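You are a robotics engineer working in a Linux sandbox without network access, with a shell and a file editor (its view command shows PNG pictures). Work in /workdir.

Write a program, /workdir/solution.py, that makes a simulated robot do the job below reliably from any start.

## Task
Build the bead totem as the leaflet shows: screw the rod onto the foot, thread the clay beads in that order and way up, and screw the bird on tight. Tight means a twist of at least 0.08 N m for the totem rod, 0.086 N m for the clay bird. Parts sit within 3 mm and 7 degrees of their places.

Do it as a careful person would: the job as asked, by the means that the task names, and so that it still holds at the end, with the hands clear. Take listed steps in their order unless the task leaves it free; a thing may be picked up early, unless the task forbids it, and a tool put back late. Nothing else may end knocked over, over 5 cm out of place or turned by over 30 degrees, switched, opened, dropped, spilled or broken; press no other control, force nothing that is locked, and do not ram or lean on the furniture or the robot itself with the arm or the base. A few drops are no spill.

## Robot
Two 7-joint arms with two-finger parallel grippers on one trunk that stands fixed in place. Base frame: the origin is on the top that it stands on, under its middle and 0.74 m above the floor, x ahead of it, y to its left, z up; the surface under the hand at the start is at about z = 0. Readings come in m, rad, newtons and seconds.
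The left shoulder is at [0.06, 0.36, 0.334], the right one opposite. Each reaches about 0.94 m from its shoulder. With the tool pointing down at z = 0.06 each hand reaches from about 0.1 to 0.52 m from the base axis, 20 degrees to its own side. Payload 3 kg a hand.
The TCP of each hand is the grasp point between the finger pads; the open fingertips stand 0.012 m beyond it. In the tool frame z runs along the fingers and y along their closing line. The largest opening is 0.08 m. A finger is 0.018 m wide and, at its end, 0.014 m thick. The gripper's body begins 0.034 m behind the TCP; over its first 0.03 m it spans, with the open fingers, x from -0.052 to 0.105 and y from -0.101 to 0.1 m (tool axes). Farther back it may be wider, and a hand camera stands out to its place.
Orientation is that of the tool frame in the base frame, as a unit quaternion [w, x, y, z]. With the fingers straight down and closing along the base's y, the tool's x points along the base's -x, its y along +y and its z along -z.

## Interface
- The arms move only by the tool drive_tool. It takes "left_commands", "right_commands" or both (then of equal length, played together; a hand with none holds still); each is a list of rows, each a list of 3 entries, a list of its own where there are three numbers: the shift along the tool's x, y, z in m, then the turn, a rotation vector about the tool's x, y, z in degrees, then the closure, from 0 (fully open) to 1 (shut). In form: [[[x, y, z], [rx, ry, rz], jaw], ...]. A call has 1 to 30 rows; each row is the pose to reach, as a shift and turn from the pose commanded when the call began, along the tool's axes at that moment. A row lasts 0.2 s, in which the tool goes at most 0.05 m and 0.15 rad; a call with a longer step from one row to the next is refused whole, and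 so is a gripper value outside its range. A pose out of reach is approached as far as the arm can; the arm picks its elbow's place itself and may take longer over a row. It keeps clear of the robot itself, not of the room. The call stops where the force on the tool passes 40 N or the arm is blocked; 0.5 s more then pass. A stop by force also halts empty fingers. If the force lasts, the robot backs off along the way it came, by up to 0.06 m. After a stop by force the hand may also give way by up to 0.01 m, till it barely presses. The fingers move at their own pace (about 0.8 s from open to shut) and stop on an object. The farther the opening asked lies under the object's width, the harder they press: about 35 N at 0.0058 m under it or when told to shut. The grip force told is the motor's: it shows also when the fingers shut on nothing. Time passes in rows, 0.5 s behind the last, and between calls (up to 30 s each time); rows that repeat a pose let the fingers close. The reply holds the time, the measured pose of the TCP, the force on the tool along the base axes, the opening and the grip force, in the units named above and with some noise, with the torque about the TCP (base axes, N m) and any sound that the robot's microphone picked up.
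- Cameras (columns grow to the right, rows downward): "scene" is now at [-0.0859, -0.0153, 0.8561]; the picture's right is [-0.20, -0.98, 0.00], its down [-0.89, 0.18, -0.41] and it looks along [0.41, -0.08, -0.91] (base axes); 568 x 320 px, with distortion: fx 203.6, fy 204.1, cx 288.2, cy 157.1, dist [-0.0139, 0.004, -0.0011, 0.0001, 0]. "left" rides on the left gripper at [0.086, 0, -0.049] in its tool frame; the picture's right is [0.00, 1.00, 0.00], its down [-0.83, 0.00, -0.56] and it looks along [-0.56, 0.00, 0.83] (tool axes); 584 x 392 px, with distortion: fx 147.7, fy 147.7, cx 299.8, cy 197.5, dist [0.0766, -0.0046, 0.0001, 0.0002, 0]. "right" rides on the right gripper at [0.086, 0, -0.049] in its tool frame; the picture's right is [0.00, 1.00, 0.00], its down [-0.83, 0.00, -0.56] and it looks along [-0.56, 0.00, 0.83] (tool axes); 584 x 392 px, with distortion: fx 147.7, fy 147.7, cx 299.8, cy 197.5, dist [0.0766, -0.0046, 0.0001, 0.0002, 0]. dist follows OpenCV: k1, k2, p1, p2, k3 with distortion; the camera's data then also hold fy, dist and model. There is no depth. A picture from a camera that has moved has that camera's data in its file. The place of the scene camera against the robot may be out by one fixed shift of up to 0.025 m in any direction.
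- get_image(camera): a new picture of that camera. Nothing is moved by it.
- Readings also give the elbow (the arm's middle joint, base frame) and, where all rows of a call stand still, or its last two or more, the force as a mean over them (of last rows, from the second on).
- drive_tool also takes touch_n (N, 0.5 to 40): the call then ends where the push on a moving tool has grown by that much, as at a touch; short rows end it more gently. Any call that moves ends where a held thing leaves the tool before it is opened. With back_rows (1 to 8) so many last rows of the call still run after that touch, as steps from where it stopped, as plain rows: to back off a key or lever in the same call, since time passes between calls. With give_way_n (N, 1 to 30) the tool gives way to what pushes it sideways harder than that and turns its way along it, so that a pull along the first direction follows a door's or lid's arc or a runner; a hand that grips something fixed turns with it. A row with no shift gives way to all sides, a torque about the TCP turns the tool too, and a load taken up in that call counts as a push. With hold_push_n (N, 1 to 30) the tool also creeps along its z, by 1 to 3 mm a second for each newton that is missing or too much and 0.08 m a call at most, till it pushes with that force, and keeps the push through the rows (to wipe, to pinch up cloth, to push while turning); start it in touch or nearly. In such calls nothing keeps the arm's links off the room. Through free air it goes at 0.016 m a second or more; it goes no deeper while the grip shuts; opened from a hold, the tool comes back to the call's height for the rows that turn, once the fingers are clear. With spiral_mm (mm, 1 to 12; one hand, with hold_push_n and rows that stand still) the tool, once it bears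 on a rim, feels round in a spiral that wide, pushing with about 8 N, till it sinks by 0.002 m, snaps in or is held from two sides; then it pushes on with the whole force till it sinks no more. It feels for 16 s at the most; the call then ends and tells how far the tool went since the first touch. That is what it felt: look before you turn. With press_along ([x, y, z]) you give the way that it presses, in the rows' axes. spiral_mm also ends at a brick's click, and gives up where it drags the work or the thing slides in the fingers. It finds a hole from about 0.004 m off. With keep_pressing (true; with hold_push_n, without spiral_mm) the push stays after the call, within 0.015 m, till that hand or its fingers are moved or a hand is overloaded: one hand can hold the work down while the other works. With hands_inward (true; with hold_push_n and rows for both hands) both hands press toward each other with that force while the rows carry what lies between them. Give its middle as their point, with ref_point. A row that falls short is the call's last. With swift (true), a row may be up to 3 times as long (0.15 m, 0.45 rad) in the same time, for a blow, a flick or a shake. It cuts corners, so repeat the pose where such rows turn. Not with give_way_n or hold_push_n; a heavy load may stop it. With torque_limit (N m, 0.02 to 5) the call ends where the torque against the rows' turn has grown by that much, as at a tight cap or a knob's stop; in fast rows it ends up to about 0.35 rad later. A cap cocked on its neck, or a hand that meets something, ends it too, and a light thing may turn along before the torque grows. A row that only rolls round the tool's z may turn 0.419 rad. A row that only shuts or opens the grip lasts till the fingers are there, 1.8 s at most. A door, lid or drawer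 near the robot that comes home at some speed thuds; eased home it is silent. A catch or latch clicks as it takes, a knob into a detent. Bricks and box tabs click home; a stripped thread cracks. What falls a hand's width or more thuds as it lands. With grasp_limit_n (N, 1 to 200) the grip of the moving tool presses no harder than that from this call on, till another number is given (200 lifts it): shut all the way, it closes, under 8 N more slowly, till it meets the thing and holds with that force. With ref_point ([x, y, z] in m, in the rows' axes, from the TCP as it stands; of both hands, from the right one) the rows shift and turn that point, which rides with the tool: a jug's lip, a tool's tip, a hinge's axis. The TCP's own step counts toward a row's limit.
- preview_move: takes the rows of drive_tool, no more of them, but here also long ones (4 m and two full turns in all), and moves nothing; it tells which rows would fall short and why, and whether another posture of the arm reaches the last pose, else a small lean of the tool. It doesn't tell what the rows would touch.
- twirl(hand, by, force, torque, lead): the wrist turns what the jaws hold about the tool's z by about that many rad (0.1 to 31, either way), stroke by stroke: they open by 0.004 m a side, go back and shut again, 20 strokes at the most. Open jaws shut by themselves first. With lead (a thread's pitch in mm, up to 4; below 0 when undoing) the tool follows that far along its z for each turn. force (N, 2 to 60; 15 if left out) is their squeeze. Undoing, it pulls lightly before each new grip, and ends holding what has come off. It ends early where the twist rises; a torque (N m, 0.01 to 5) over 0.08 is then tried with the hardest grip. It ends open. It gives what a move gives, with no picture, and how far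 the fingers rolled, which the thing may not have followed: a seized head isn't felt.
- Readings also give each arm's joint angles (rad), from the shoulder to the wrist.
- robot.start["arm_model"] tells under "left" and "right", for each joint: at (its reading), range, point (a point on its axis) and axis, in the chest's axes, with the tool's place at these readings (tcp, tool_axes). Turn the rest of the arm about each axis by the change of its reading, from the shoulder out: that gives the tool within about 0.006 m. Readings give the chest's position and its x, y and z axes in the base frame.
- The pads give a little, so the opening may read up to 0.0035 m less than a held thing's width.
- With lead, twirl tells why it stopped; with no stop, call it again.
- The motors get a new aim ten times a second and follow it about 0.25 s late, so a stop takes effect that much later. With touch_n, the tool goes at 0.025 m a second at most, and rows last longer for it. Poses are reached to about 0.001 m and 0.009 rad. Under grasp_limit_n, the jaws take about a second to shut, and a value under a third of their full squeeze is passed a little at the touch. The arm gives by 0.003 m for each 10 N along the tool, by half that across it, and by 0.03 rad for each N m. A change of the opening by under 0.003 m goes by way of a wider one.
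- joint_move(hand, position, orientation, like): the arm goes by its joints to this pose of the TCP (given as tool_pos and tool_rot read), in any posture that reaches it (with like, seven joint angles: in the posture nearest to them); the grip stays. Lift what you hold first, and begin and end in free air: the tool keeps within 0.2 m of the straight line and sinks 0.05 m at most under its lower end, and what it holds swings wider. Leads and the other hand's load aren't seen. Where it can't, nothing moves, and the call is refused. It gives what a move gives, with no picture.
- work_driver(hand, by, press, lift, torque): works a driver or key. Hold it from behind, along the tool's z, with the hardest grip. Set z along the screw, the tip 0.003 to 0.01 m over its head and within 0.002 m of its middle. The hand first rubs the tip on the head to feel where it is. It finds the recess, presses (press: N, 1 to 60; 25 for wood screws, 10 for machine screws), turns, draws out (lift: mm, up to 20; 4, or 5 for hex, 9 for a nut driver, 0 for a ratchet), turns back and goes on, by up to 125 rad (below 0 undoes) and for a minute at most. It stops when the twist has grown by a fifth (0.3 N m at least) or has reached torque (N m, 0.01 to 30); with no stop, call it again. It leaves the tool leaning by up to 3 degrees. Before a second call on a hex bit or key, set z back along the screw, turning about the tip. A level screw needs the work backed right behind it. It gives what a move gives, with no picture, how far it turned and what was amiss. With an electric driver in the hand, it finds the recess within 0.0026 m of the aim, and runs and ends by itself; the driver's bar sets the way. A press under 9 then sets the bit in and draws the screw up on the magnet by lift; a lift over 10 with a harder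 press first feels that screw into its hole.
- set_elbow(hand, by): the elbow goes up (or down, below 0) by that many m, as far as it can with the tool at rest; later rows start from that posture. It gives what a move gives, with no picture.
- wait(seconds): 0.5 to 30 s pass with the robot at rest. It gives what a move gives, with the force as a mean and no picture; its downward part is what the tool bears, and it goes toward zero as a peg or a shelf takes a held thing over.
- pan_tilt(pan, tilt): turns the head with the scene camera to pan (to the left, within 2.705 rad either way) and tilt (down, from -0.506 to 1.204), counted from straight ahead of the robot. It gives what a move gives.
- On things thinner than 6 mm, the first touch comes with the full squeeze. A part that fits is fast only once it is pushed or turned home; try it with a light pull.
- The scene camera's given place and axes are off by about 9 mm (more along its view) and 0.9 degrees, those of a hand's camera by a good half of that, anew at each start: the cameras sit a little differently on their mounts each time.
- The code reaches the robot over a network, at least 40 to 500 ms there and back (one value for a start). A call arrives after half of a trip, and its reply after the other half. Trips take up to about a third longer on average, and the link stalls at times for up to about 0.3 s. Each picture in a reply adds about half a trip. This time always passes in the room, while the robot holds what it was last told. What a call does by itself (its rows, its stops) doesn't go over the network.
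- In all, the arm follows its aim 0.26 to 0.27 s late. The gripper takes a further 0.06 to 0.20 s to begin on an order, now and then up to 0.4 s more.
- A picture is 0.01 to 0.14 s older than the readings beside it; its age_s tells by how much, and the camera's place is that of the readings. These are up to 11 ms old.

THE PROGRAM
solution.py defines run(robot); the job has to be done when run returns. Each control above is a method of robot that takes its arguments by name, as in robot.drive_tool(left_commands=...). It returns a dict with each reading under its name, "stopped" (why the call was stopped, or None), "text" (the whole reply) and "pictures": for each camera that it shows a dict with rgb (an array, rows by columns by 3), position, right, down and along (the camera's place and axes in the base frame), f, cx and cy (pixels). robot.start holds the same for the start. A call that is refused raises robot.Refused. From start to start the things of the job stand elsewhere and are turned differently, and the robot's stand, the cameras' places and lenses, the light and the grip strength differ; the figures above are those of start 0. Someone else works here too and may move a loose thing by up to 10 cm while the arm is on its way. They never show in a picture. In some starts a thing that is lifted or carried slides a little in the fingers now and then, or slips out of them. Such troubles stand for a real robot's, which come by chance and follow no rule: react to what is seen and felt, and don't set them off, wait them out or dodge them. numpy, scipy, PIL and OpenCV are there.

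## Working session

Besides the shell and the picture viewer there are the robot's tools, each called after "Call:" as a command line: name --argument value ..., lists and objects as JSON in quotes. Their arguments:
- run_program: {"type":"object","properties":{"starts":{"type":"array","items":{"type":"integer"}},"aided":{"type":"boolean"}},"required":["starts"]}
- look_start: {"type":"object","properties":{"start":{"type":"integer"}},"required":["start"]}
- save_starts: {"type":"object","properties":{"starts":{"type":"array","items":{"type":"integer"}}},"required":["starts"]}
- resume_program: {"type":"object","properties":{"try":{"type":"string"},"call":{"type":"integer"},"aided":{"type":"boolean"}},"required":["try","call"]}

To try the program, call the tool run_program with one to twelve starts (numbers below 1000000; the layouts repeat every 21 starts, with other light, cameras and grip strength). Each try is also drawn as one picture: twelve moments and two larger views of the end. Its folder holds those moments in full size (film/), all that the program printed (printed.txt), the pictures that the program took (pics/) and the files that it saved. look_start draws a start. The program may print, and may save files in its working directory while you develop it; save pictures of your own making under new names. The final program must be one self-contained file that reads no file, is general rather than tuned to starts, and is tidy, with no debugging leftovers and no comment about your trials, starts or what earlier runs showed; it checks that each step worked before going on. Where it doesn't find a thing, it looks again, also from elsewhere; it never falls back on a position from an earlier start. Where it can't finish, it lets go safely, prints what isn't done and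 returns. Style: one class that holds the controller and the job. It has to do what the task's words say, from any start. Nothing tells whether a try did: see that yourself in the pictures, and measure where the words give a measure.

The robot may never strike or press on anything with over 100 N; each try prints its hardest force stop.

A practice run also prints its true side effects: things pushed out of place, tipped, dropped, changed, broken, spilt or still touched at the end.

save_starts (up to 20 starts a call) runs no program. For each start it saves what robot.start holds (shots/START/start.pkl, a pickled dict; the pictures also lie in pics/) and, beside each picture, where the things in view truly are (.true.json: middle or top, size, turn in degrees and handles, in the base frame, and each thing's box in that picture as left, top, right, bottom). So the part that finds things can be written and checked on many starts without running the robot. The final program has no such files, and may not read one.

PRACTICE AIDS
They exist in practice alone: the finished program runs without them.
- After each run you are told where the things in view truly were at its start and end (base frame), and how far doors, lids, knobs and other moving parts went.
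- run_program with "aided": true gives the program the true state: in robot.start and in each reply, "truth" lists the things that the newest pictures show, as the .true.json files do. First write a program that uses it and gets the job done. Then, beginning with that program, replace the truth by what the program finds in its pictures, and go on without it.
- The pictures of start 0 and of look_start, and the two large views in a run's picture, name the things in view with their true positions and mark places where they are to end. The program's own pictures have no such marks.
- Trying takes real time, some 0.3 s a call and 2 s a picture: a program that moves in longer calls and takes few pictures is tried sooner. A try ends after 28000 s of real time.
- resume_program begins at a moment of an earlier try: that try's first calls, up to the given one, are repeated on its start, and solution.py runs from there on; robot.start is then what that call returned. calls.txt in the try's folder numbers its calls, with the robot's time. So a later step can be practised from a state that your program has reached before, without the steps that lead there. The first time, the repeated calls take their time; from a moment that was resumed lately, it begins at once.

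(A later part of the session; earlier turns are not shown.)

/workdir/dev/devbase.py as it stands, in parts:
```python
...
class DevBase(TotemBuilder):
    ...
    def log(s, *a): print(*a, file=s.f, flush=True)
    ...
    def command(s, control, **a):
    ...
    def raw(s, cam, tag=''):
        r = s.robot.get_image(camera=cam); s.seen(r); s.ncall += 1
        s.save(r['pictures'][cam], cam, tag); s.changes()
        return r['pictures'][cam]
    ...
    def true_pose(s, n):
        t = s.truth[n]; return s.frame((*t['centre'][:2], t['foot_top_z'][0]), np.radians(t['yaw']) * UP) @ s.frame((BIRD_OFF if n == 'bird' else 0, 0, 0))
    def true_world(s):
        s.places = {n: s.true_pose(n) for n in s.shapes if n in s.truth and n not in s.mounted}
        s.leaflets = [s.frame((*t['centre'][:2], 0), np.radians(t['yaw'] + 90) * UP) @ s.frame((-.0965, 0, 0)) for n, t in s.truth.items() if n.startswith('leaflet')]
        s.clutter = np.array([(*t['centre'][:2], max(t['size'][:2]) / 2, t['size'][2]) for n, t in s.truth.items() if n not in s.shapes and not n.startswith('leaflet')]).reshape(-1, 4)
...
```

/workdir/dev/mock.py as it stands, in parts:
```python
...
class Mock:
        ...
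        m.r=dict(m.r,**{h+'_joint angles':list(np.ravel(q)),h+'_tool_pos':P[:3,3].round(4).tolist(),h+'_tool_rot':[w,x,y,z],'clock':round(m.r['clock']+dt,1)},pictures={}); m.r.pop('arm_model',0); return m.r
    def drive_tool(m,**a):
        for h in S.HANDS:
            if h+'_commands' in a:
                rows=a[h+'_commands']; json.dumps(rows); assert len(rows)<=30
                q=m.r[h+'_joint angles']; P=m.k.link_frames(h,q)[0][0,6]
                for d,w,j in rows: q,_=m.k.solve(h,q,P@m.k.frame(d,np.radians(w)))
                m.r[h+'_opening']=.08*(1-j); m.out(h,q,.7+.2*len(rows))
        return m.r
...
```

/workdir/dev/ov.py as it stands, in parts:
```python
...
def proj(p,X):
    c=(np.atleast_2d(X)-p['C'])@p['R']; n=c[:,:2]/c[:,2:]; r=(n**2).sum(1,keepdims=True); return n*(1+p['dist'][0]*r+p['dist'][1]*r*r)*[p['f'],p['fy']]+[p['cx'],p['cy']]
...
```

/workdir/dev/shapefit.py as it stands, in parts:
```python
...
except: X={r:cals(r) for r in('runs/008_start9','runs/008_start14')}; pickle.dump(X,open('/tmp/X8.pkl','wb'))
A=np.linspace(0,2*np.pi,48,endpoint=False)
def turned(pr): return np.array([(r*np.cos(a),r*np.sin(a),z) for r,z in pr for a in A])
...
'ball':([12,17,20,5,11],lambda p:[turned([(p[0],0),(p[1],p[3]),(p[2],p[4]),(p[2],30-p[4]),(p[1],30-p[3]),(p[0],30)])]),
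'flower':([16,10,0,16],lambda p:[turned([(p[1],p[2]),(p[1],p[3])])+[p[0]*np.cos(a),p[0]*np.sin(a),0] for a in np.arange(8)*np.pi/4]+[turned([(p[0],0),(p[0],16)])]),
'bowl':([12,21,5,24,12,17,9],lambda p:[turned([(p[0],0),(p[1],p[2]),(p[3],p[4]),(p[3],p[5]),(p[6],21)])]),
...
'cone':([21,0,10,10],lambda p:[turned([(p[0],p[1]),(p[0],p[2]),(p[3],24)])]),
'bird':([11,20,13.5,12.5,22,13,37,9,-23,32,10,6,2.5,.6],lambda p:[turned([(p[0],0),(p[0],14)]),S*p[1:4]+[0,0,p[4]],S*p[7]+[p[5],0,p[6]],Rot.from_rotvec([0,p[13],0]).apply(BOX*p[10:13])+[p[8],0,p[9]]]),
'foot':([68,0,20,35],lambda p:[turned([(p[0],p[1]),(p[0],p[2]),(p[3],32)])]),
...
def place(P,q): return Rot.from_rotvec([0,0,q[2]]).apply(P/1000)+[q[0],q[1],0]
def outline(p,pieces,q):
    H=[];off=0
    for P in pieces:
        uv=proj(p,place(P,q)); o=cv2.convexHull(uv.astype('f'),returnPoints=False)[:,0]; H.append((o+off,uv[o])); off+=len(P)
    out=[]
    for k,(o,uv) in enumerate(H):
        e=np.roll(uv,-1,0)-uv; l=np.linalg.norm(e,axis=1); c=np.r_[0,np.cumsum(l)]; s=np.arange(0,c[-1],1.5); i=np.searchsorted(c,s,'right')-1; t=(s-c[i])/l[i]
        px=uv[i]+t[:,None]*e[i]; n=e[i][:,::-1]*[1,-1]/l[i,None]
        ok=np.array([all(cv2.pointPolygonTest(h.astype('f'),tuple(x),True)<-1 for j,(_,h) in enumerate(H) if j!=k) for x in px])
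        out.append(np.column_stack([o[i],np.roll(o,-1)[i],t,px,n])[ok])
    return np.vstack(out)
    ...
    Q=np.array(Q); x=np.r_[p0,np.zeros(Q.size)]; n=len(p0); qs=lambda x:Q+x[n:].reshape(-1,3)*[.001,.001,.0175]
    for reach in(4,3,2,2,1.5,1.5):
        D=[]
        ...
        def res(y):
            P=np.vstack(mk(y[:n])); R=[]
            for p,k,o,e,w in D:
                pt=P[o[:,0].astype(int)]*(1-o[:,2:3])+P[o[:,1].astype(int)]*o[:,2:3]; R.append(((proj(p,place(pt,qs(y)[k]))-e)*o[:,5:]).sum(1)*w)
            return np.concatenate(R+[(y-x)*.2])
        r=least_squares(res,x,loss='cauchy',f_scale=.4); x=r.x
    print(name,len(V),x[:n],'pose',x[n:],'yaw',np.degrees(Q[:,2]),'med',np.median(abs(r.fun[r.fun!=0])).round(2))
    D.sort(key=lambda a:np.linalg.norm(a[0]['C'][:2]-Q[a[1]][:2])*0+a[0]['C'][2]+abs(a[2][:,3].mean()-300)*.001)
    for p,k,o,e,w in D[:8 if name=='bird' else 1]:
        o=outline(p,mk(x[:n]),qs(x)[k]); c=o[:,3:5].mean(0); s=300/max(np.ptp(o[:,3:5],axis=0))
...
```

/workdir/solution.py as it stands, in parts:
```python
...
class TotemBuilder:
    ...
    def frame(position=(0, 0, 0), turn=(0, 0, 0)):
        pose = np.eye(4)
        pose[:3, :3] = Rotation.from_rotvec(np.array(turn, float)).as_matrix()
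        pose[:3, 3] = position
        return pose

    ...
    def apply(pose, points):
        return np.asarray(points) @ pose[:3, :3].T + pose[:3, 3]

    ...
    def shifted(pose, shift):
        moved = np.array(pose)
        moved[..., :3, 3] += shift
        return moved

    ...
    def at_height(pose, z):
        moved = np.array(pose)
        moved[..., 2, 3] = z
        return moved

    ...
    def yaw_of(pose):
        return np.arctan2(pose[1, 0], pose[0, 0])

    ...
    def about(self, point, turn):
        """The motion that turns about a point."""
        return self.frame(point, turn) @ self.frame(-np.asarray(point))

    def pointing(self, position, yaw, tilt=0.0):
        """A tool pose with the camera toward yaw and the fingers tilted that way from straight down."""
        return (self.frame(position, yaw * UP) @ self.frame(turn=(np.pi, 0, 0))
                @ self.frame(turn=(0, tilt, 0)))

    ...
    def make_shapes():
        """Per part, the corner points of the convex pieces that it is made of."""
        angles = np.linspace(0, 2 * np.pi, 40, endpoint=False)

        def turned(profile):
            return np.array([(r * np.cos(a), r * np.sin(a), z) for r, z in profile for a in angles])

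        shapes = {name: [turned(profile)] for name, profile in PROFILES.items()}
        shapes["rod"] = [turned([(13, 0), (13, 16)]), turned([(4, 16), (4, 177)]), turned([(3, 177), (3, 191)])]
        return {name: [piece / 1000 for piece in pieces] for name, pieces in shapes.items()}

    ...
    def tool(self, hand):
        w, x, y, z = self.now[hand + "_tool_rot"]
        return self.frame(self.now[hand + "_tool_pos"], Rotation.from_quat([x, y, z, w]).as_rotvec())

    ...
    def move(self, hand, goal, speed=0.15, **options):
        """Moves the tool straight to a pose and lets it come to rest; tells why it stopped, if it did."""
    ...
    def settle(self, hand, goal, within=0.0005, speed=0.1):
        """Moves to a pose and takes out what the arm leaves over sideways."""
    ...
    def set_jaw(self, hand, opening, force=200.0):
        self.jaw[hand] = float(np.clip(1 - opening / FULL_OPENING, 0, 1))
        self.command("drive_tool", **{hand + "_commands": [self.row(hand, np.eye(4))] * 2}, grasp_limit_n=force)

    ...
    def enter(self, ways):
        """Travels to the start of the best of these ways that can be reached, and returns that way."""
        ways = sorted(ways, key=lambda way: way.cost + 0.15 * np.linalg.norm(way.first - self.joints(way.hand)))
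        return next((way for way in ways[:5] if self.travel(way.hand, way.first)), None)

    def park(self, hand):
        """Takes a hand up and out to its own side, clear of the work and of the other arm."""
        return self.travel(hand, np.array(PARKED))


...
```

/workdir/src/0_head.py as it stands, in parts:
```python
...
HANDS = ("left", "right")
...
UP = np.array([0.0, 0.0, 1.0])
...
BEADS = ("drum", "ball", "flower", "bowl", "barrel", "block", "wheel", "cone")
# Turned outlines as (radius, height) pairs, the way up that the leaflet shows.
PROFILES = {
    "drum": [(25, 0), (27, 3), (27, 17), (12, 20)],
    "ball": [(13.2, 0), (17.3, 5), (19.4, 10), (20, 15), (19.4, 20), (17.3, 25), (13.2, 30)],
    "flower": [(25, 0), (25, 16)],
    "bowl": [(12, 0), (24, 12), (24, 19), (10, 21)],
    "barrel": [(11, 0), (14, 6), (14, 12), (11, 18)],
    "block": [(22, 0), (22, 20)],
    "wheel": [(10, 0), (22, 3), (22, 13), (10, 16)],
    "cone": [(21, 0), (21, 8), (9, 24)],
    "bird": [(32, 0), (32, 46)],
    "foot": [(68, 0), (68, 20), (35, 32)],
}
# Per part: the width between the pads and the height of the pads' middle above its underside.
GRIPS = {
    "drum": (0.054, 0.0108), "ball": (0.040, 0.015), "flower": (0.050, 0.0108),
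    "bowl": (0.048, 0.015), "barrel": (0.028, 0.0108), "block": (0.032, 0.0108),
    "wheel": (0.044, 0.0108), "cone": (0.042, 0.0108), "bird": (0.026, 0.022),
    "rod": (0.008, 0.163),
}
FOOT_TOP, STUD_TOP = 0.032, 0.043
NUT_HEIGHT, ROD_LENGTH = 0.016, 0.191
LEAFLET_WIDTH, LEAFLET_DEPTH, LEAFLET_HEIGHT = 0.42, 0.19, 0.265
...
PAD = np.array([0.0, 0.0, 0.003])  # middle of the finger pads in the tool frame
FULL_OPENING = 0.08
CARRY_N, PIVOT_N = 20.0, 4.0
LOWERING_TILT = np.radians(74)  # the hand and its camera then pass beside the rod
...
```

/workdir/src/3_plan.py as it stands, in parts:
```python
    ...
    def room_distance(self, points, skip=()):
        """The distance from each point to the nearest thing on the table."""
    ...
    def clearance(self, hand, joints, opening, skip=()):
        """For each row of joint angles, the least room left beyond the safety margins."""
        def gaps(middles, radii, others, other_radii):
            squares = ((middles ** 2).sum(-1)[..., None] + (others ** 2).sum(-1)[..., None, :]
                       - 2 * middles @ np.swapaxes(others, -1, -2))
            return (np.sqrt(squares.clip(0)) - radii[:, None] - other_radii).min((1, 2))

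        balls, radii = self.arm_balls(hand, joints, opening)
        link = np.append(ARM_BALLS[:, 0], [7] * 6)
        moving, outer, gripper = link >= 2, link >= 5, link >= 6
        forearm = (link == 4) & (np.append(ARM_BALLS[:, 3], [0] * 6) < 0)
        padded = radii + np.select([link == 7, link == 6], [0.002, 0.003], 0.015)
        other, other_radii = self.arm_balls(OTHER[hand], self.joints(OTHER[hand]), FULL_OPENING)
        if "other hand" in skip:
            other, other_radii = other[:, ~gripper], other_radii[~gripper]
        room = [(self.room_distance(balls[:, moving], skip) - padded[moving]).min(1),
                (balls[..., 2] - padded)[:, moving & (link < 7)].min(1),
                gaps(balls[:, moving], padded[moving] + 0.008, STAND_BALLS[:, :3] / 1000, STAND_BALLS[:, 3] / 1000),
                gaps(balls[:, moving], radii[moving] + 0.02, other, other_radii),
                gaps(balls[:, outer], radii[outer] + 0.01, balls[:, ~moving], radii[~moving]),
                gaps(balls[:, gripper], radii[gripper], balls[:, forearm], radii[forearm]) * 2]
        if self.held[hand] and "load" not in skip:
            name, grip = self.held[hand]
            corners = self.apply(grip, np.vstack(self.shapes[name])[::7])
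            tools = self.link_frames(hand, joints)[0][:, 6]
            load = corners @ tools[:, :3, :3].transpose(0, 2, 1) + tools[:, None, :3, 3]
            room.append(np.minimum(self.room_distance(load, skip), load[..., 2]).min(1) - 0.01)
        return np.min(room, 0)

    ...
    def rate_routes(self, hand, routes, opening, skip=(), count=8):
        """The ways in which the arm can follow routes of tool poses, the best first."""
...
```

View /workdir/v/a.png

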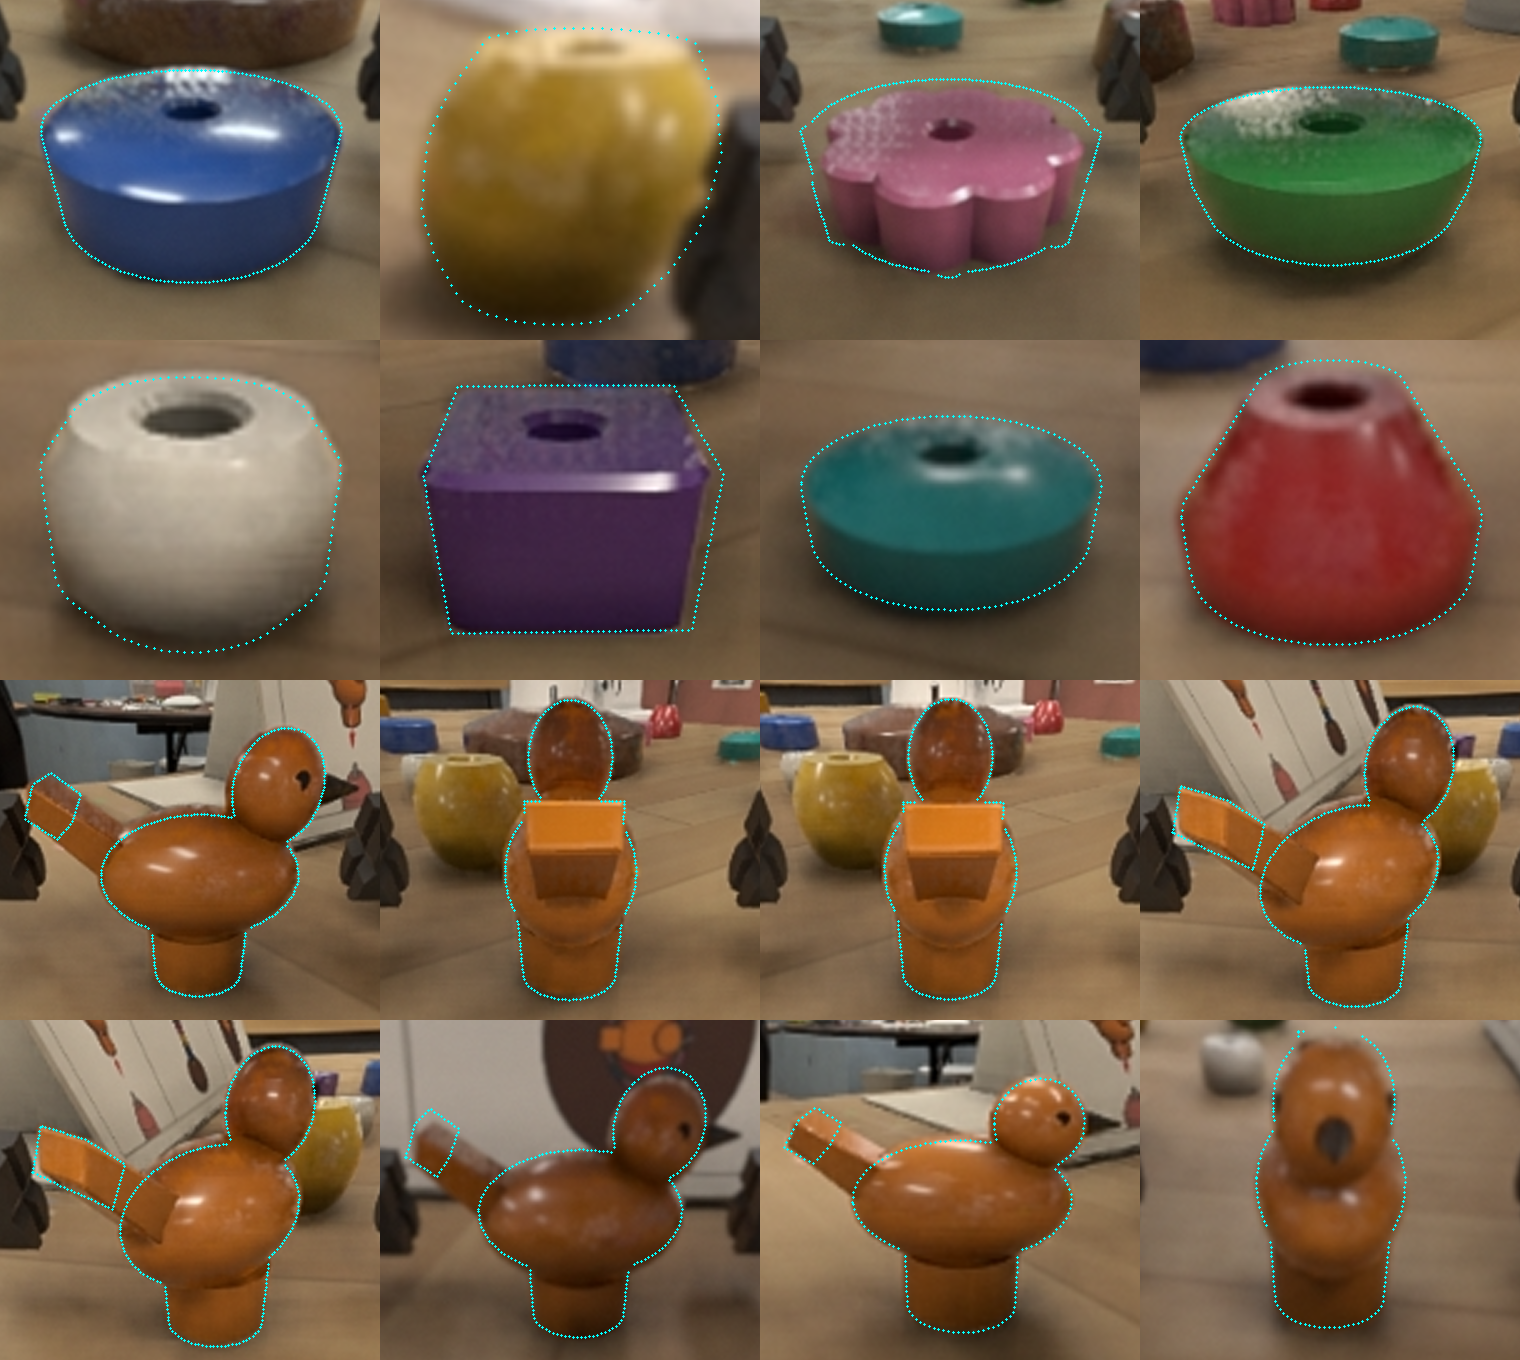

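```bash
cd /workdir && python3 - <<'E'
s=open('dev/shapefit.py').read()
s=s.replace("""'flower':([16,10,0,16],lambda p:[turned([(p[1],p[2]),(p[1],p[3])])+[p[0]*np.cos(a),p[0]*np.sin(a),0] for a in np.arange(8)*np.pi/4]+[turned([(p[0],0),(p[0],16)])]),""","""'flower':([17,9],lambda p:[turned([(p[1],0),(p[1],16)])+[p[0]*np.cos(a),p[0]*np.sin(a),0] for a in np.arange(8)*np.pi/4]+[turned([(18,0),(18,16)])]),""")
s=s.replace("<-1 for j","<-.3 for j").replace("BOX*p[10:13])+[p[8],0,p[9]]","BOX*[10,p[11],p[12]])+[p[8],0,p[9]]").replace("-23,32,10,6,2.5,.6","-21.5,32,10,6,2.8,.57")
s=s.replace("    D.sort(","""    for p,k,o,e,w in D:
        P=np.vstack(mk(x[:n])); pt=P[o[:,0].astype(int)]*(1-o[:,2:3])+P[o[:,1].astype(int)]*o[:,2:3]
        rr=least_squares(lambda y:((proj(p,place(pt,qs(x)[k]*[0,0,1]+Q[k]*[1,1,0]+[y[0]/1e3,y[1]/1e3,0]))-e)*o[:,5:]).sum(1)*w+y[2]*w,np.zeros(3),loss='cauchy',f_scale=.4)
        a=p['R'][:2,0]/np.linalg.norm(p['R'][:2,0]); d=rr.x[:2]-x[n:].reshape(-1,3)[k,:2]
        if abs(o[:,3].mean()-300)<25: print('    run',k,'cam z',p['C'][2].round(3),'err',rr.x,'cam frame',np.array([d@a,d@[-a[1],a[0]]]),np.median(abs(rr.fun[w>0])).round(2))
    D.sort(""")
open('dev/shapefit.py','w').write(s)
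E
python3 dev/shapefit.py drum flower bowl cone bird foot
```

```text
drum 15 [26.4   0.8  17.92 10.  ] pose [ 1.    0.4   2.5  -1.73 -0.7  10.97] yaw [174. -61.] med 0.47
    run 0 cam z 0.051 err [ 1.15  0.59 -0.  ] cam frame [ 0.2  -0.14] 0.25
    run 0 cam z 0.05 err [ 0.75  0.26 -0.02] cam frame [0.23 0.17] 0.27
    run 0 cam z 0.069 err [ 1.25 -0.09 -0.38] cam frame [0.38 0.4 ] 0.34
    run 0 cam z 0.171 err [1.25 0.32 0.49] cam frame [ 0.14 -0.22] 0.19
    run 1 cam z 0.047 err [-2.1  -0.24  0.66] cam frame [ 0.11 -0.58] 0.34
    run 1 cam z 0.047 err [-1.4  -1.08  0.65] cam frame [0.49 0.11] 0.23
    run 1 cam z 0.067 err [-1.83 -0.35 -0.22] cam frame [ 0.15 -0.34] 0.31
    run 1 cam z 0.162 err [-1.45 -1.19  0.53] cam frame [0.42 0.37] 0.16
flower 6 [-4.12 23.72] pose [-0.71  0.39  2.38 -0.11 -1.62 12.03] yaw [-94. 137.] med 0.19
    run 0 cam z 0.05 err [-0.33  0.98  0.99] cam frame [-0.07 -0.7 ] 0.19
    run 0 cam z 0.048 err [-1.75  0.18  1.39] cam frame [ 0.27 -1.02] 0.08
    run 0 cam z 0.067 err [-0.27  0.67 -0.55] cam frame [0.15 0.5 ] 0.13
    run 0 cam z 0.161 err [-0.59 -0.1  -0.6 ] cam frame [-0.27 -0.43] 0.24
    run 1 cam z 0.047 err [-0.08 -2.43 -0.45] cam frame [-0.13  0.8 ] 0.08
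    run 1 cam z 0.161 err [-0.38 -1.1  -0.1 ] cam frame [0.54 0.21] 0.35
bowl 9 [ 9.88 22.26  8.88 23.64 14.43 20.66  9.  ] pose [  0.21  -0.14  11.83   1.19   0.92 -16.97] yaw [-91. 147.] med 0.37
    run 0 cam z 0.049 err [ 0.05 -0.08 -0.08] cam frame [-0.16  0.05] 0.32
    run 0 cam z 0.049 err [ 0.69 -0.44 -0.41] cam frame [0.29 0.49] 0.25
    run 0 cam z 0.067 err [ 0.39  0.1  -0.21] cam frame [-0.01  0.29] 0.28
    run 0 cam z 0.162 err [ 0.03 -0.15  0.23] cam frame [-0.13  0.14] 0.19
    run 1 cam z 0.043 err [ 1.3   0.97 -0.07] cam frame [ 0.11 -0.06] 0.24
    run 1 cam z 0.043 err [0.67 0.33 0.14] cam frame [-0.12 -0.77] 0.27
    run 1 cam z 0.061 err [ 1.11  0.58 -0.14] cam frame [-0.19 -0.29] 0.25
    run 1 cam z 0.156 err [1.15 1.73 0.11] cam frame [ 0.79 -0.18] 0.19
cone 7 [20.56 -0.22  7.99  8.88] pose [ 0.64  0.38  9.18 -1.03  0.73 -2.52] yaw [  6. 167.] med 0.29
    run 0 cam z 0.05 err [ 0.6   0.39 -0.42] cam frame [0.01 0.04] 0.28
    run 0 cam z 0.05 err [ 0.4  -0.26 -0.32] cam frame [0.31 0.61] 0.2
    run 0 cam z 0.07 err [ 0.54  0.37 -0.25] cam frame [-0.03  0.09] 0.26
    run 0 cam z 0.168 err [ 0.6   0.44 -0.02] cam frame [ 0.07 -0.02] 0.23
    run 1 cam z 0.161 err [-0.19  1.27 -0.32] cam frame [ 0.45 -0.9 ] 0.2
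bird 20 [ 11.53  21.41  13.    11.58  23.1   14.11  38.03   8.2  -21.84  31.8   10.     5.77   3.23   0.57] pose [ 1.25 -0.03  0.7  -0.23  0.03 -0.12] yaw [ -79. -126.] med 0.43
    run 0 cam z 0.056 err [ 1.34 -1.29 -0.41] cam frame [0.16 1.25] 0.15
    run 0 cam z 0.057 err [ 0.76  0.59 -0.3 ] cam frame [0.25 0.76] 0.24
    run 0 cam z 0.056 err [ 0.17 -0.34 -0.22] cam frame [-0.09  1.12] 0.27
    run 0 cam z 0.057 err [ 0.48 -1.11 -0.46] cam frame [0.04 1.32] 0.24
    run 0 cam z 0.057 err [ 1.51 -1.07 -0.35] cam frame [-0.05  1.06] 0.14
    run 0 cam z 0.058 err [ 1.09  0.29 -0.13] cam frame [0.18 0.31] 0.33
    run 0 cam z 0.06 err [ 2.01  0.54 -0.37] cam frame [0.32 0.89] 0.22
    run 0 cam z 0.059 err [ 1.53 -1.46 -0.54] cam frame [0.01 1.46] 0.14
    run 0 cam z 0.178 err [ 1.18 -0.48  0.03] cam frame [ 0.43 -0.15] 0.16
    run 0 cam z 0.178 err [1.15 0.08 0.04] cam frame [ 0.08 -0.13] 0.15
    run 1 cam z 0.05 err [-1.02 -1.19  0.44] cam frame [ 0.09 -1.45] 0.33
    run 1 cam z 0.05 err [-0.17 -0.27  0.03] cam frame [ 0.02 -0.31] 0.37
    run 1 cam z 0.051 err [0.08 0.26 0.07] cam frame [ 0.37 -0.12] 0.36
    run 1 cam z 0.05 err [-1.14 -0.16  0.05] cam frame [ 0.05 -0.93] 0.29
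    run 1 cam z 0.05 err [-0.7  -0.58  0.23] cam frame [-0.01 -0.77] 0.45
    run 1 cam z 0.05 err [-0.29 -0.04 -0.06] cam frame [-0.06 -0.07] 0.41
    run 1 cam z 0.058 err [ 0.24 -0.07  0.25] cam frame [ 0.2  -0.44] 0.27
    run 1 cam z 0.058 err [-1.44 -1.32  0.44] cam frame [-0.19 -1.8 ] 0.18
    run 1 cam z 0.167 err [-1.21  0.44 -0.04] cam frame [ 0.63 -0.85] 0.14
    run 1 cam z 0.167 err [-0.68 -0.37  0.09] cam frame [-0.13 -0.58] 0.13
foot 6 [66.84  1.39 22.46 37.36] pose [-0.11 -0.35 -0.5   0.91  0.62  0.13] yaw [-90. -90.] med 0.21
    run 0 cam z 0.062 err [-0.24  0.46 -0.2 ] cam frame [-0.14  0.81] 0.2
    run 0 cam z 0.083 err [ 0.24 -0.55 -0.19] cam frame [0.33 0.23] 0.21
    run 0 cam z 0.174 err [-0.23 -0.54 -0.23] cam frame [-0.22 -0.03] 0.14
    run 1 cam z 0.056 err [0.84 0.54 0.1 ] cam frame [0.07 0.08] 0.17
    run 1 cam z 0.075 err [0.58 0.46 0.38] cam frame [ 0.01 -0.36] 0.21
    run 1 cam z 0.168 err [ 1.07  0.76 -0.01] cam frame [ 0.21 -0.04] 0.15
```

```bash
cd /workdir && sed -i 's/for a in np.arange(8)\*np.pi\/4\]/for a in (np.arange(8)+PH)*np.pi\/4]/; s/^A=np.linspace/import os; PH=float(os.environ.get("PH",0))\nA=np.linspace/; s/for reach in(4,3,2,2,1.5,1.5)/for reach in(2,1.5)/; s/(y-x)\*.2/(y-x)*5/' dev/shapefit.py && sed -i "s/8 if name=='bird' else 1/6 if name=='flower' else 2/" dev/shapefit.py && PH=0.5 python3 dev/shapefit.py flower | head -1;  python3 dev/shapefit.py flower bird | grep -v run
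```

```text
flower 6 [17.    9.78] pose [-0.08 -0.48  0.03 -0.6   0.65  0.05] yaw [-94. 137.] med 0.39
flower 6 [14.54 11.5 ] pose [-0.45  0.13 -0.03 -0.08 -0.3  -0.  ] yaw [-94. 137.] med 0.54
bird 20 [ 11.47  21.2   13.01  11.79  22.81  13.63  37.92   8.3  -21.88  32.06  10.     5.84   2.82   0.58] pose [ 1.18  0.07  0.45 -0.34 -0.19 -0.09] yaw [ -79. -126.] med 0.41
```

View /workdir/v/a.png

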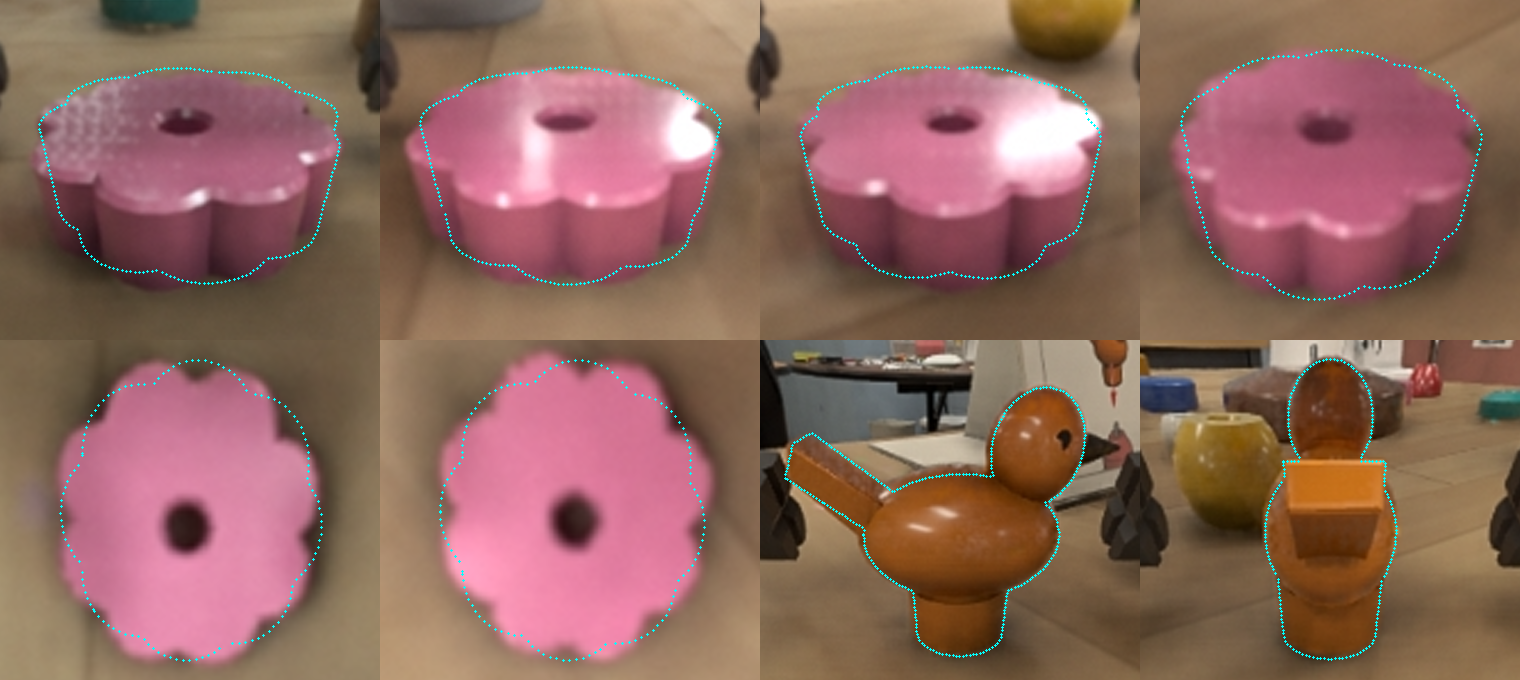

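```bash
cd /workdir
cat > dev/build.sh <<'E'
#!/bin/sh
cd /workdir
if [ $# -gt 0 ]; then cat src/[0-8]*.py dev/devbase.py "$@" > solution.py; else cat src/[0-9]*.py > solution.py; fi
python3 -c "import solution"
E
chmod +x dev/build.sh
python3 - <<'E'
import re
s=open('src/0_head.py').read()
a=s.index('PROFILES = {'); b=s.index('FOOT_TOP')
s=s[:a]+'''PROFILES = {
    "foot": [(67.5, 0), (67.5, 22), (36, 32)],
    "drum": [(22, 0), (26.8, 2), (26.8, 17.5), (10, 20)],
    "ball": [(13, 0), (17.2, 5), (19.7, 11), (19.7, 19), (17.2, 25), (13, 30)],
    "bowl": [(10, 0), (21.5, 8), (23.9, 13), (23.9, 20), (9, 21)],
    "barrel": [(10.7, 0), (14, 4.5), (14, 13.5), (10.7, 18)],
    "wheel": [(9, 0), (22, 3.2), (22, 12), (9, 16)],
    "cone": [(20.8, 0), (20.8, 8), (9, 24)],
}
# Per part: the width between the pads, the height of the pads' middle above its underside, and
# the number of directions round its axis from which it can be gripped.
GRIPS = {
    "rod": (0.008, 0.162, 16), "drum": (0.054, 0.011, 16), "ball": (0.040, 0.015, 16),
    "flower": (0.052, 0.011, 8), "bowl": (0.048, 0.016, 16), "barrel": (0.028, 0.011, 16),
    "block": (0.032, 0.011, 4), "wheel": (0.044, 0.011, 16), "cone": (0.042, 0.011, 16),
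    "bird": (0.026, 0.021, 2),
}
'''+s[b:]
s=s.replace("NUT_HEIGHT, ROD_LENGTH = 0.016, 0.191","NUT_TOP, ROD_TOP, BIRD_SEAT = 0.048, 0.223, 0.213")
open('src/0_head.py','w').write(s)

s=open('src/3_plan.py').read()
s=s.replace('''        room = [(self.room_distance(balls[:, moving], skip) - padded[moving]).min(1),
''','''        room = [(self.room_distance(balls[:, gripper], skip) - padded[gripper]).min(1),
                (self.room_distance(balls[:, moving & ~gripper]) - padded[moving & ~gripper]).min(1),
''')
open('src/3_plan.py','w').write(s)
E
cat > src/2_shapes.py <<'E'
    @staticmethod
    def make_shapes():
        """Per part, the corner points of the convex pieces that it is made of."""
        def turned(profile, count=36):
            angles = np.linspace(0, 2 * np.pi, count, endpoint=False)
            return np.array([(r * np.cos(a), r * np.sin(a), z) for r, z in profile for a in angles])

        sphere = turned([(np.cos(a), np.sin(a)) for a in np.linspace(-1.45, 1.45, 13)], 24)
        cube = np.array([(x, y, z) for x in (-1, 1) for y in (-1, 1) for z in (-1, 1)])
        shapes = {name: [turned(profile)] for name, profile in PROFILES.items()}
        shapes["rod"] = [turned([(r, low), (r, high)], 24) for r, low, high in ((13, 0, 16), (4, 16, 177), (3, 177, 191))]
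        shapes["block"] = [np.vstack([cube * (edge + (15, 15, 9)) for edge in np.eye(3)]) + (0, 0, 10)]
        shapes["flower"] = [turned([(20, 0), (20, 16)], 16)] + [
            turned([(9.6, 0), (9.6, 16)], 16) + (17.6 * np.cos(a), 17.6 * np.sin(a), 0)
            for a in (np.arange(8) + 0.5) * np.pi / 4]
        shapes["bird"] = [turned([(11.6, 0), (11.6, 14)], 24), sphere * (21.5, 13.1, 11.8) + (0, 0, 23),
                          sphere * 8.3 + (14, 0, 38),
                          Rotation.from_rotvec((0, 0.58, 0)).apply(cube * (10, 5.9, 2.9)) + (-21.8, 0, 32)]
        return {name: [piece / 1000 for piece in pieces] for name, pieces in shapes.items()}

    def height(self, name):
        return np.vstack(self.shapes[name])[:, 2].max()

    def seat(self, name):
        """The pose in which a part belongs on the foot."""
        if name in BEADS:
            z = NUT_TOP + sum(self.height(bead) for bead in BEADS[:BEADS.index(name)])
        else:
            z = FOOT_TOP if name == "rod" else BIRD_SEAT
        return self.frame((*self.places["foot"][:2, 3], z))

E
cat > src/7_skills.py <<'E'
    # ------------------------------------------------------------------ handling the parts

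    def grips(self, name, leans):
        """Tool poses that grip a part across its axis, leaning from that axis by these angles."""
        _, level, count = GRIPS[name]
        return [self.places[name] @ self.pointing(level * UP, spin, lean) @ self.frame(-PAD)
                for lean in leans for spin in np.arange(count) * 2 * np.pi / count]

    def above_table(self, tool):
        """The tool pose, raised as far as the fingertips need."""
        tips = self.apply(tool, [(x, 0, 0.012) for x in (-0.009, 0.009)])
        return self.shifted(tool, max(0, 0.002 - tips[:, 2].min()) * UP)

    def ways_to_grip(self, name, opening):
        """The ways of either hand down to a part, as upright as there is room for."""
        ways = []
        for leans in ([0], [15, -15], [30, -25], [42]):
            grips = [self.above_table(grip) for grip in self.grips(name, np.radians(leans))]
            routes = [[self.shifted(grip, 0.05 * UP), grip] for grip in grips]
            for hand in HANDS:
                for way in self.rate_routes(hand, routes, opening, skip=(name,), count=max(8, 64 // len(routes))):
                    way.cost += leans[0] / 15
                    ways.append(way)
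            if sum(way.cost < 2.5 for way in ways) > 2:
                break
        return ways

    def pick(self, name):
        """Picks a part up from the table and tells with which hand."""
        width = GRIPS[name][0]
        opening = min(FULL_OPENING, width + 0.022)
        way = self.enter(self.ways_to_grip(name, opening))
        self.require(way, f"no hand reaches the {name}")
        hand, planned = way.hand, self.places[name]
        self.locate(hand, name)
        grip = self.places[name] @ np.linalg.inv(planned) @ way.route[1]
        self.jaw[hand] = 1 - opening / FULL_OPENING
        self.move(hand, self.shifted(grip, 0.04 * UP))
        self.require(not self.move(hand, grip, touch_n=5), f"the fingers met something at the {name}")
        self.settle(hand, grip)
        self.look(hand, name + "_around")
        self.set_jaw(hand, 0, CARRY_N)
        self.require(abs(self.opening(hand) - width + 0.001) < 0.005, f"the fingers did not close on the {name}")
        self.held[hand] = name, np.linalg.inv(self.tool(hand)) @ self.places.pop(name)
        self.held[hand][1][1, 3] = 0
        self.look(hand, name + "_gripped")
        self.move(hand, self.shifted(grip, 0.06 * UP), 0.05)
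        self.check_grip(hand)
        return hand

    def carry(self, hand, routes):
        """Carries what the hand holds to the start of one of these routes at the totem."""
        opening = GRIPS[self.held[hand][0]][0] + 0.02
        way = self.enter(self.rate_routes(hand, routes, opening, skip=("totem", "foot", "load")))
        self.require(way, "the hand finds no way to the totem")
        self.check_grip(hand)
        self.locate_totem(hand)
        return way

    def on_axis(self, hand, z, spin=None):
        """The tool pose that holds its part upright on the totem's axis with the underside at z."""
        grip = self.held[hand][1]
        spin = self.yaw_of(self.tool(hand) @ grip) if spin is None else spin
        return self.frame((*self.places["foot"][:2, 3], z), spin * UP) @ np.linalg.inv(grip)

    def threading_route(self, hand, spin=None):
        """Tool poses over the rod, on it, tilted aside, down at the bead's seat and drawn back."""
        name = self.held[hand][0]
        over = self.on_axis(hand, ROD_TOP + 0.04, spin)
        seated = self.on_axis(hand, max(self.seat(name)[2, 3] + 0.003, 0.055), spin)
        entered = self.at_height(over, max(ROD_TOP - 0.026, seated[2, 3]))
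        tilted = entered
        if entered[2, 3] > seated[2, 3]:
            swing = LOWERING_TILT - np.arctan2(over[2, 0], -over[2, 2])
            tilted = entered @ self.about(PAD, (0, swing, 0))
        lowered = self.shifted(tilted, (seated - entered)[:3, 3])
        return [over, entered, tilted, lowered, lowered @ self.frame((0, 0, -0.06))]

    def put_over(self, hand, top):
        """Lowers the held part with its hole over the end of the stud or rod at this height."""
        self.settle(hand, self.on_axis(hand, top + 0.005))
        self.look(hand, self.held[hand][0] + "_over")
        return self.move(hand, self.on_axis(hand, top - 0.008), 0.01, touch_n=3)

    def thread(self, hand):
        """Threads the held bead and guides it down. The bead swivels in a light grip as the hand tilts."""
        name = self.held[hand][0]
        self.carry(hand, [self.threading_route(hand, spin) for spin in np.arange(16) * np.pi / 8])
        self.require(not self.put_over(hand, ROD_TOP), f"the {name} does not go onto the rod")
        _, entered, tilted, lowered, clear = self.threading_route(hand)
        self.require(not self.move(hand, entered, 0.02, touch_n=4), f"the {name} sticks on the rod")
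        if tilted is not entered:
            self.set_jaw(hand, 0, PIVOT_N)
            self.move(hand, tilted, 0.06)
            self.look(hand, name + "_tilted")
            self.move(hand, lowered, touch_n=4)
        self.look(hand, name + "_lowered")
        self.set_jaw(hand, min(FULL_OPENING, GRIPS[name][0] + 0.02))
        self.held[hand] = None
        self.move(hand, self.tool(hand) @ self.frame((0, 0, -0.06)))
        self.mounted.append(name)
        self.set_jaw(hand, FULL_OPENING)
        self.look(hand, name + "_seated")

    def roll(self, hand, angle, step=0.4, **options):
        """Sets the jaws, then rolls the tool round its own axis; tells why it stopped, if it did."""
        angles = np.linspace(0, angle, int(abs(angle) / step) + 2).tolist() + [angle]
        rows = [[[0, 0, 0], [0, 0, np.degrees(turn)], self.jaw[hand]] for turn in angles]
        return self.command("drive_tool", **{hand + "_commands": rows}, **options)

    def screwing_route(self, hand, top, spin):
        over, on = self.on_axis(hand, top + 0.04, spin), self.on_axis(hand, top - 0.008, spin)
        return [over, on] + [self.on_axis(hand, top - 0.008, spin - turn) for turn in (1.7, 3.4)]

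    def screw(self, hand):
        name = self.held[hand][0]
        top, gap = (STUD_TOP, 0.018) if name == "rod" else (ROD_TOP, FULL_OPENING)
        self.carry(hand, [self.screwing_route(hand, top, spin) for spin in np.arange(16) * np.pi / 8])
        self.put_over(hand, top)
        start = self.tool(hand)
        self.log("rests at", (start @ self.held[hand][1])[:3, 3])
        for stroke in range(30):
            self.jaw[hand] = 1.0
            stopped = self.roll(hand, np.pi, 0.25, torque_limit=0.1, hold_push_n=2, grasp_limit_n=30)
            self.log("stroke", stroke, self.now[hand + "_moment"], self.yaw_of(self.tool(hand)) - self.yaw_of(start))
            if stroke % 4 == 0 or stopped:
                self.look(hand, name + "_stroke")
            if stopped:
                break
            self.jaw[hand] = 1 - gap / FULL_OPENING
            self.roll(hand, -np.pi)
        self.set_jaw(hand, FULL_OPENING)
        self.held[hand] = None
        self.mounted.append(name)
        self.move(hand, self.shifted(self.tool(hand), 0.06 * UP))
        self.look(hand, name + "_seated")

    @staticmethod
    def require(condition, setback):
        if not condition:
            raise RuntimeError(setback)

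E
cat > dev/e6.py <<'E'
class Dev(DevBase):
    def look(s, hand, tag=''): return s.raw(hand, tag)
    def locate(s, hand, name):
        s.look(hand, name + '_above'); p = s.true_pose(name); d = np.linalg.norm((p - s.places[name])[:3, 3]); s.places[name] = p
        s.require(d < .01, name + ' was moved')
    def check_grip(s, hand):
        n = s.held[hand][0]; s.look(hand, n + '_held'); t = s.truth[n]
        s.log('   in hand', s.apply(np.linalg.inv(s.tool(hand)), t['centre']) - s.apply(s.held[hand][1], s.height(n) / 2 * UP), 'tilt', t['tilt'])
        s.require(s.opening(hand) > GRIPS[n][0] - .005, n + ' slipped out')
    def locate_totem(s, hand): s.places['foot'] = s.true_pose('foot')
def run(robot):
    s = Dev(robot)
    for h in HANDS: s.move(h, s.at_height(s.tool(h), .37))
    s.true_world()
    for h in HANDS[::-1]: s.park(h); s.raw(h, 'park')
    s.raw('scene'); s.true_world()
    for n in ('rod',) + BEADS + ('bird',):
        for attempt in range(3):
            try:
                h = s.pick(n)
                (s.thread if n in BEADS else s.screw)(h)
                s.park(h); break
            except RuntimeError as e:
                s.log('SETBACK', e); h = s.lh; s.command('wait', seconds=2); s.raw(h, n + '_setback'); s.raw('scene'); print(s.ncall, e, s.truth[n]['centre'], s.truth[n]['tilt'])
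                if s.held[h] and s.opening(h) > .005 or s.truth[n]['tilt'] > 5: return
                s.held[h] = None; s.set_jaw(h, .08); s.move(h, s.shifted(s.tool(h), .05 * UP)); s.true_world(); s.park(h)
    print('done', s.now['clock'])
E
dev/build.sh dev/e6.py
cat > dev/t2.py <<'E'
import sys; sys.path.insert(0,'dev')
from mock import *
import solution as S
os.chdir('/tmp')
for n in map(int,sys.argv[1:]):
    m=Mock(n); s=S.DevBase(m); s.true_world()
    for h in S.HANDS: s.now=m.out(h,np.array(S.PARKED),0)
    out=[];t=time.time()
    for name in ('rod',)+S.BEADS+('bird',):
        if name not in s.places: out.append(name+'?'); s.mounted.append(name); continue
        W=s.ways_to_grip(name,min(.08,S.GRIPS[name][0]+.022))
        p=s.places.pop(name)
        if not W: out.append(f'{name} NONE {p[:2,3]}'); s.mounted.append(name); continue
        w=min(W,key=lambda w:w.cost); h=w.hand; s.held[h]=name,np.linalg.inv(w.route[1])@p
        R=[s.threading_route(h,a) if name in S.BEADS else s.screwing_route(h,S.STUD_TOP if name=='rod' else S.ROD_TOP,a) for a in np.arange(16)*np.pi/8]
        T=s.rate_routes(h,R,.07,skip=('totem','foot','load'))
        out.append(f"{name[:3]} {h[0]}{np.degrees(np.arctan2(w.route[1][2,0],-w.route[1][2,2])):.0f} {w.cost:.1f}/"+(f'{T[0].cost:.1f}' if T else 'NONE'))
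        s.held[h]=None; s.mounted.append(name)
    print(n,'|'.join(out),round(time.time()-t))
E
export OMP_NUM_THREADS=1 OPENBLAS_NUM_THREADS=1; python3 dev/t2.py $(seq 0 10) > /tmp/a.txt & python3 dev/t2.py $(seq 11 20) > /tmp/b.txt; wait; cat /tmp/a.txt /tmp/b.txt
```

```text
0 rod l-15 1.8/0.1|dru l0 0.2/1.5|bal r0 0.1/1.9|flo l-25 3.7/NONE|bowl NONE [ 0.112 -0.041]|bar l0 0.3/0.8|blo r0 0.8/1.7|whe l0 0.2/0.2|con r0 1.1/1.3|bir r0 0.0/1.5 3
1 rod l-15 1.8/0.1|dru l0 0.3/0.9|bal l0 0.3/0.8|flo l-15 2.0/2.3|bow r0 0.0/1.6|bar r-25 3.6/2.2|blo l-15 1.8/0.6|whe r0 0.3/1.4|con l0 0.1/0.0|bir r0 0.0/1.5 3
2 rod l-15 1.8/0.1|dru l0 0.3/1.2|bal l0 0.5/0.9|flo l0 0.2/1.0|bow r0 0.1/1.5|bar l0 0.3/0.3|blo l-25 4.1/0.8|whe l0 0.1/0.1|con r0 0.5/1.3|bir r0 0.3/1.5 2
3 rod l0 0.0/0.5|dru r0 0.9/0.7|bal r0 0.5/0.4|flo l-15 2.5/0.8|bow r42 6.8/0.1|bar r0 0.5/0.3|blo l0 0.2/0.5|whe r0 1.0/0.1|con l-25 2.8/0.1|bir r0 0.2/0.1 3
4 rod l-15 1.8/0.1|dru r0 0.9/2.1|bal l0 1.6/1.0|flo r0 0.8/1.6|bow r0 0.0/1.6|bar l30 3.0/0.0|blo l0 0.3/0.7|whe r0 0.8/1.7|con l0 0.7/0.0|bir r0 0.0/1.5 3
5 rod l0 0.1/0.1|dru l15 1.8/0.3|bal r0 0.1/0.5|flo l0 0.6/0.3|bow r0 0.3/0.5|bar l15 1.4/0.1|block NONE [ 0.114 -0.04 ]|whe l0 0.6/0.3|con l0 0.8/0.1|bir r0 0.0/0.4 3
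6 rod l0 0.8/0.1|dru l0 0.5/2.1|bal l-15 1.7/2.1|flo l-15 4.3/1.1|bow r0 0.2/1.7|bar l0 1.1/0.7|blo l0 0.6/0.4|whe r0 0.0/1.5|con l-15 1.5/0.0|bird NONE [0.103 0.048] 2
7 rod l0 1.7/0.0|dru r0 0.7/1.7|bal l-25 4.1/1.9|flo l0 0.3/0.7|bow r0 0.0/1.0|bar l0 0.1/1.1|blo l0 0.9/0.4|whe r0 0.0/0.9|con l30 4.0/0.0|bir l0 0.5/0.0 3
8 rod l0 0.0/0.5|dru l0 0.1/0.7|bal r0 0.6/0.5|flo l0 1.1/0.5|bow r0 0.3/0.3|bar r0 0.4/0.2|blo r0 1.3/0.2|whe r0 0.1/0.1|con l0 0.3/0.5|bir l0 0.7/0.4 2
9 rod l0 1.7/0.0|dru r0 1.5/1.2|bal r0 0.2/0.9|flo r0 0.4/1.0|bow r0 0.0/0.9|bar l0 0.4/0.7|blo l15 1.4/0.2|whe l0 0.4/0.2|con l0 0.2/0.0|bir l0 3.5/0.0 2
10 rod l0 0.1/0.1|dru l-15 2.0/0.6|bal l0 0.2/0.2|flo l0 2.1/0.2|bow l0 0.2/0.3|bar r-15 1.2/0.6|blo l15 1.2/0.1|whe r0 0.3/0.5|con r0 0.6/0.5|bird NONE [0.084 0.024] 2
11 rod l0 0.0/0.5|dru r0 0.3/0.7|bal r0 0.3/0.4|flo r0 0.0/0.3|bow r0 0.1/0.3|bar l0 0.0/0.5|blo l0 0.3/0.5|whe r-15 3.9/0.2|con l0 0.1/0.5|bir r0 0.9/0.1 3
12 rod l0 0.8/0.1|dru r0 1.3/1.8|bal l0 0.4/2.1|flo l-15 2.7/1.2|bow r0 0.4/1.5|bar r0 0.1/1.6|block NONE [ 0.156 -0.228]|whe r0 0.0/1.6|con l0 0.5/0.0|bir l0 2.0/0.1 2
13 rod l0 0.1/0.1|dru l0 0.3/0.4|bal r0 0.5/0.5|flo l0 0.0/0.3|bow r0 0.1/0.5|bar r0 0.2/0.5|blo l0 0.4/0.2|whe r-15 1.1/0.6|con r0 0.7/0.5|bir r0 0.2/0.4 2
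14 rod l0 0.1/0.1|dru l0 0.9/0.4|bal r0 0.0/0.5|flo l0 0.3/0.3|bow r0 0.1/0.5|bar l0 0.3/0.3|blo l0 0.8/0.2|whe r-15 2.4/0.7|con l0 0.4/0.1|bir r0 0.7/0.4 2
15 rod l0 1.7/0.0|dru r0 0.3/1.3|bal l0 0.3/4.0|flo r0 1.0/1.0|bow r0 0.3/1.0|bar r0 0.2/0.9|blo l0 0.2/1.0|whe l-25 3.3/0.9|con l-15 2.0/0.0|bir r0 0.0/0.8 3
16 rod l0 0.1/0.1|dru r0 1.6/0.7|bal l0 0.9/0.2|flo l0 0.9/0.2|bow r0 0.0/0.5|bar r0 1.0/0.5|blo l0 0.3/0.2|whe r-15 1.1/0.6|con r0 0.6/0.5|bir r0 0.0/0.4 3
17 rod l0 0.1/0.1|dru l-15 1.1/0.4|bal r0 0.7/0.6|flo l0 0.0/0.2|bow l0 1.2/0.3|bar r0 0.1/0.5|blo l0 0.3/0.2|whe r42 6.7/0.0|con r0 0.8/0.5|bir l0 1.1/0.1 3
18 rod l-15 1.8/0.1|dru r0 0.3/2.1|bal r0 0.2/1.9|flo l0 0.6/0.7|bow r0 0.1/1.6|bar l0 0.4/0.8|blo l0 0.3/1.0|wheel NONE [ 0.106 -0.034]|con l0 0.9/0.0|bir r0 0.0/1.5 2
19 rod l-15 1.8/0.1|dru l0 0.3/3.3|bal r0 1.5/1.5|flo r-15 2.3/1.8|bow r0 0.0/1.6|bar l0 0.1/0.4|blo l-15 1.3/0.5|whe r0 0.2/1.5|con l-15 2.5/0.0|bir l0 0.3/0.0 2
20 rod l0 0.1/0.1|dru l-15 1.3/0.5|bal r0 1.3/0.6|flo l15 1.7/0.2|bow r0 0.0/0.5|bar l0 0.4/0.2|blo r0 0.7/0.5|whe r0 0.1/0.5|con l0 1.1/0.1|bir r0 0.0/0.4 2
```

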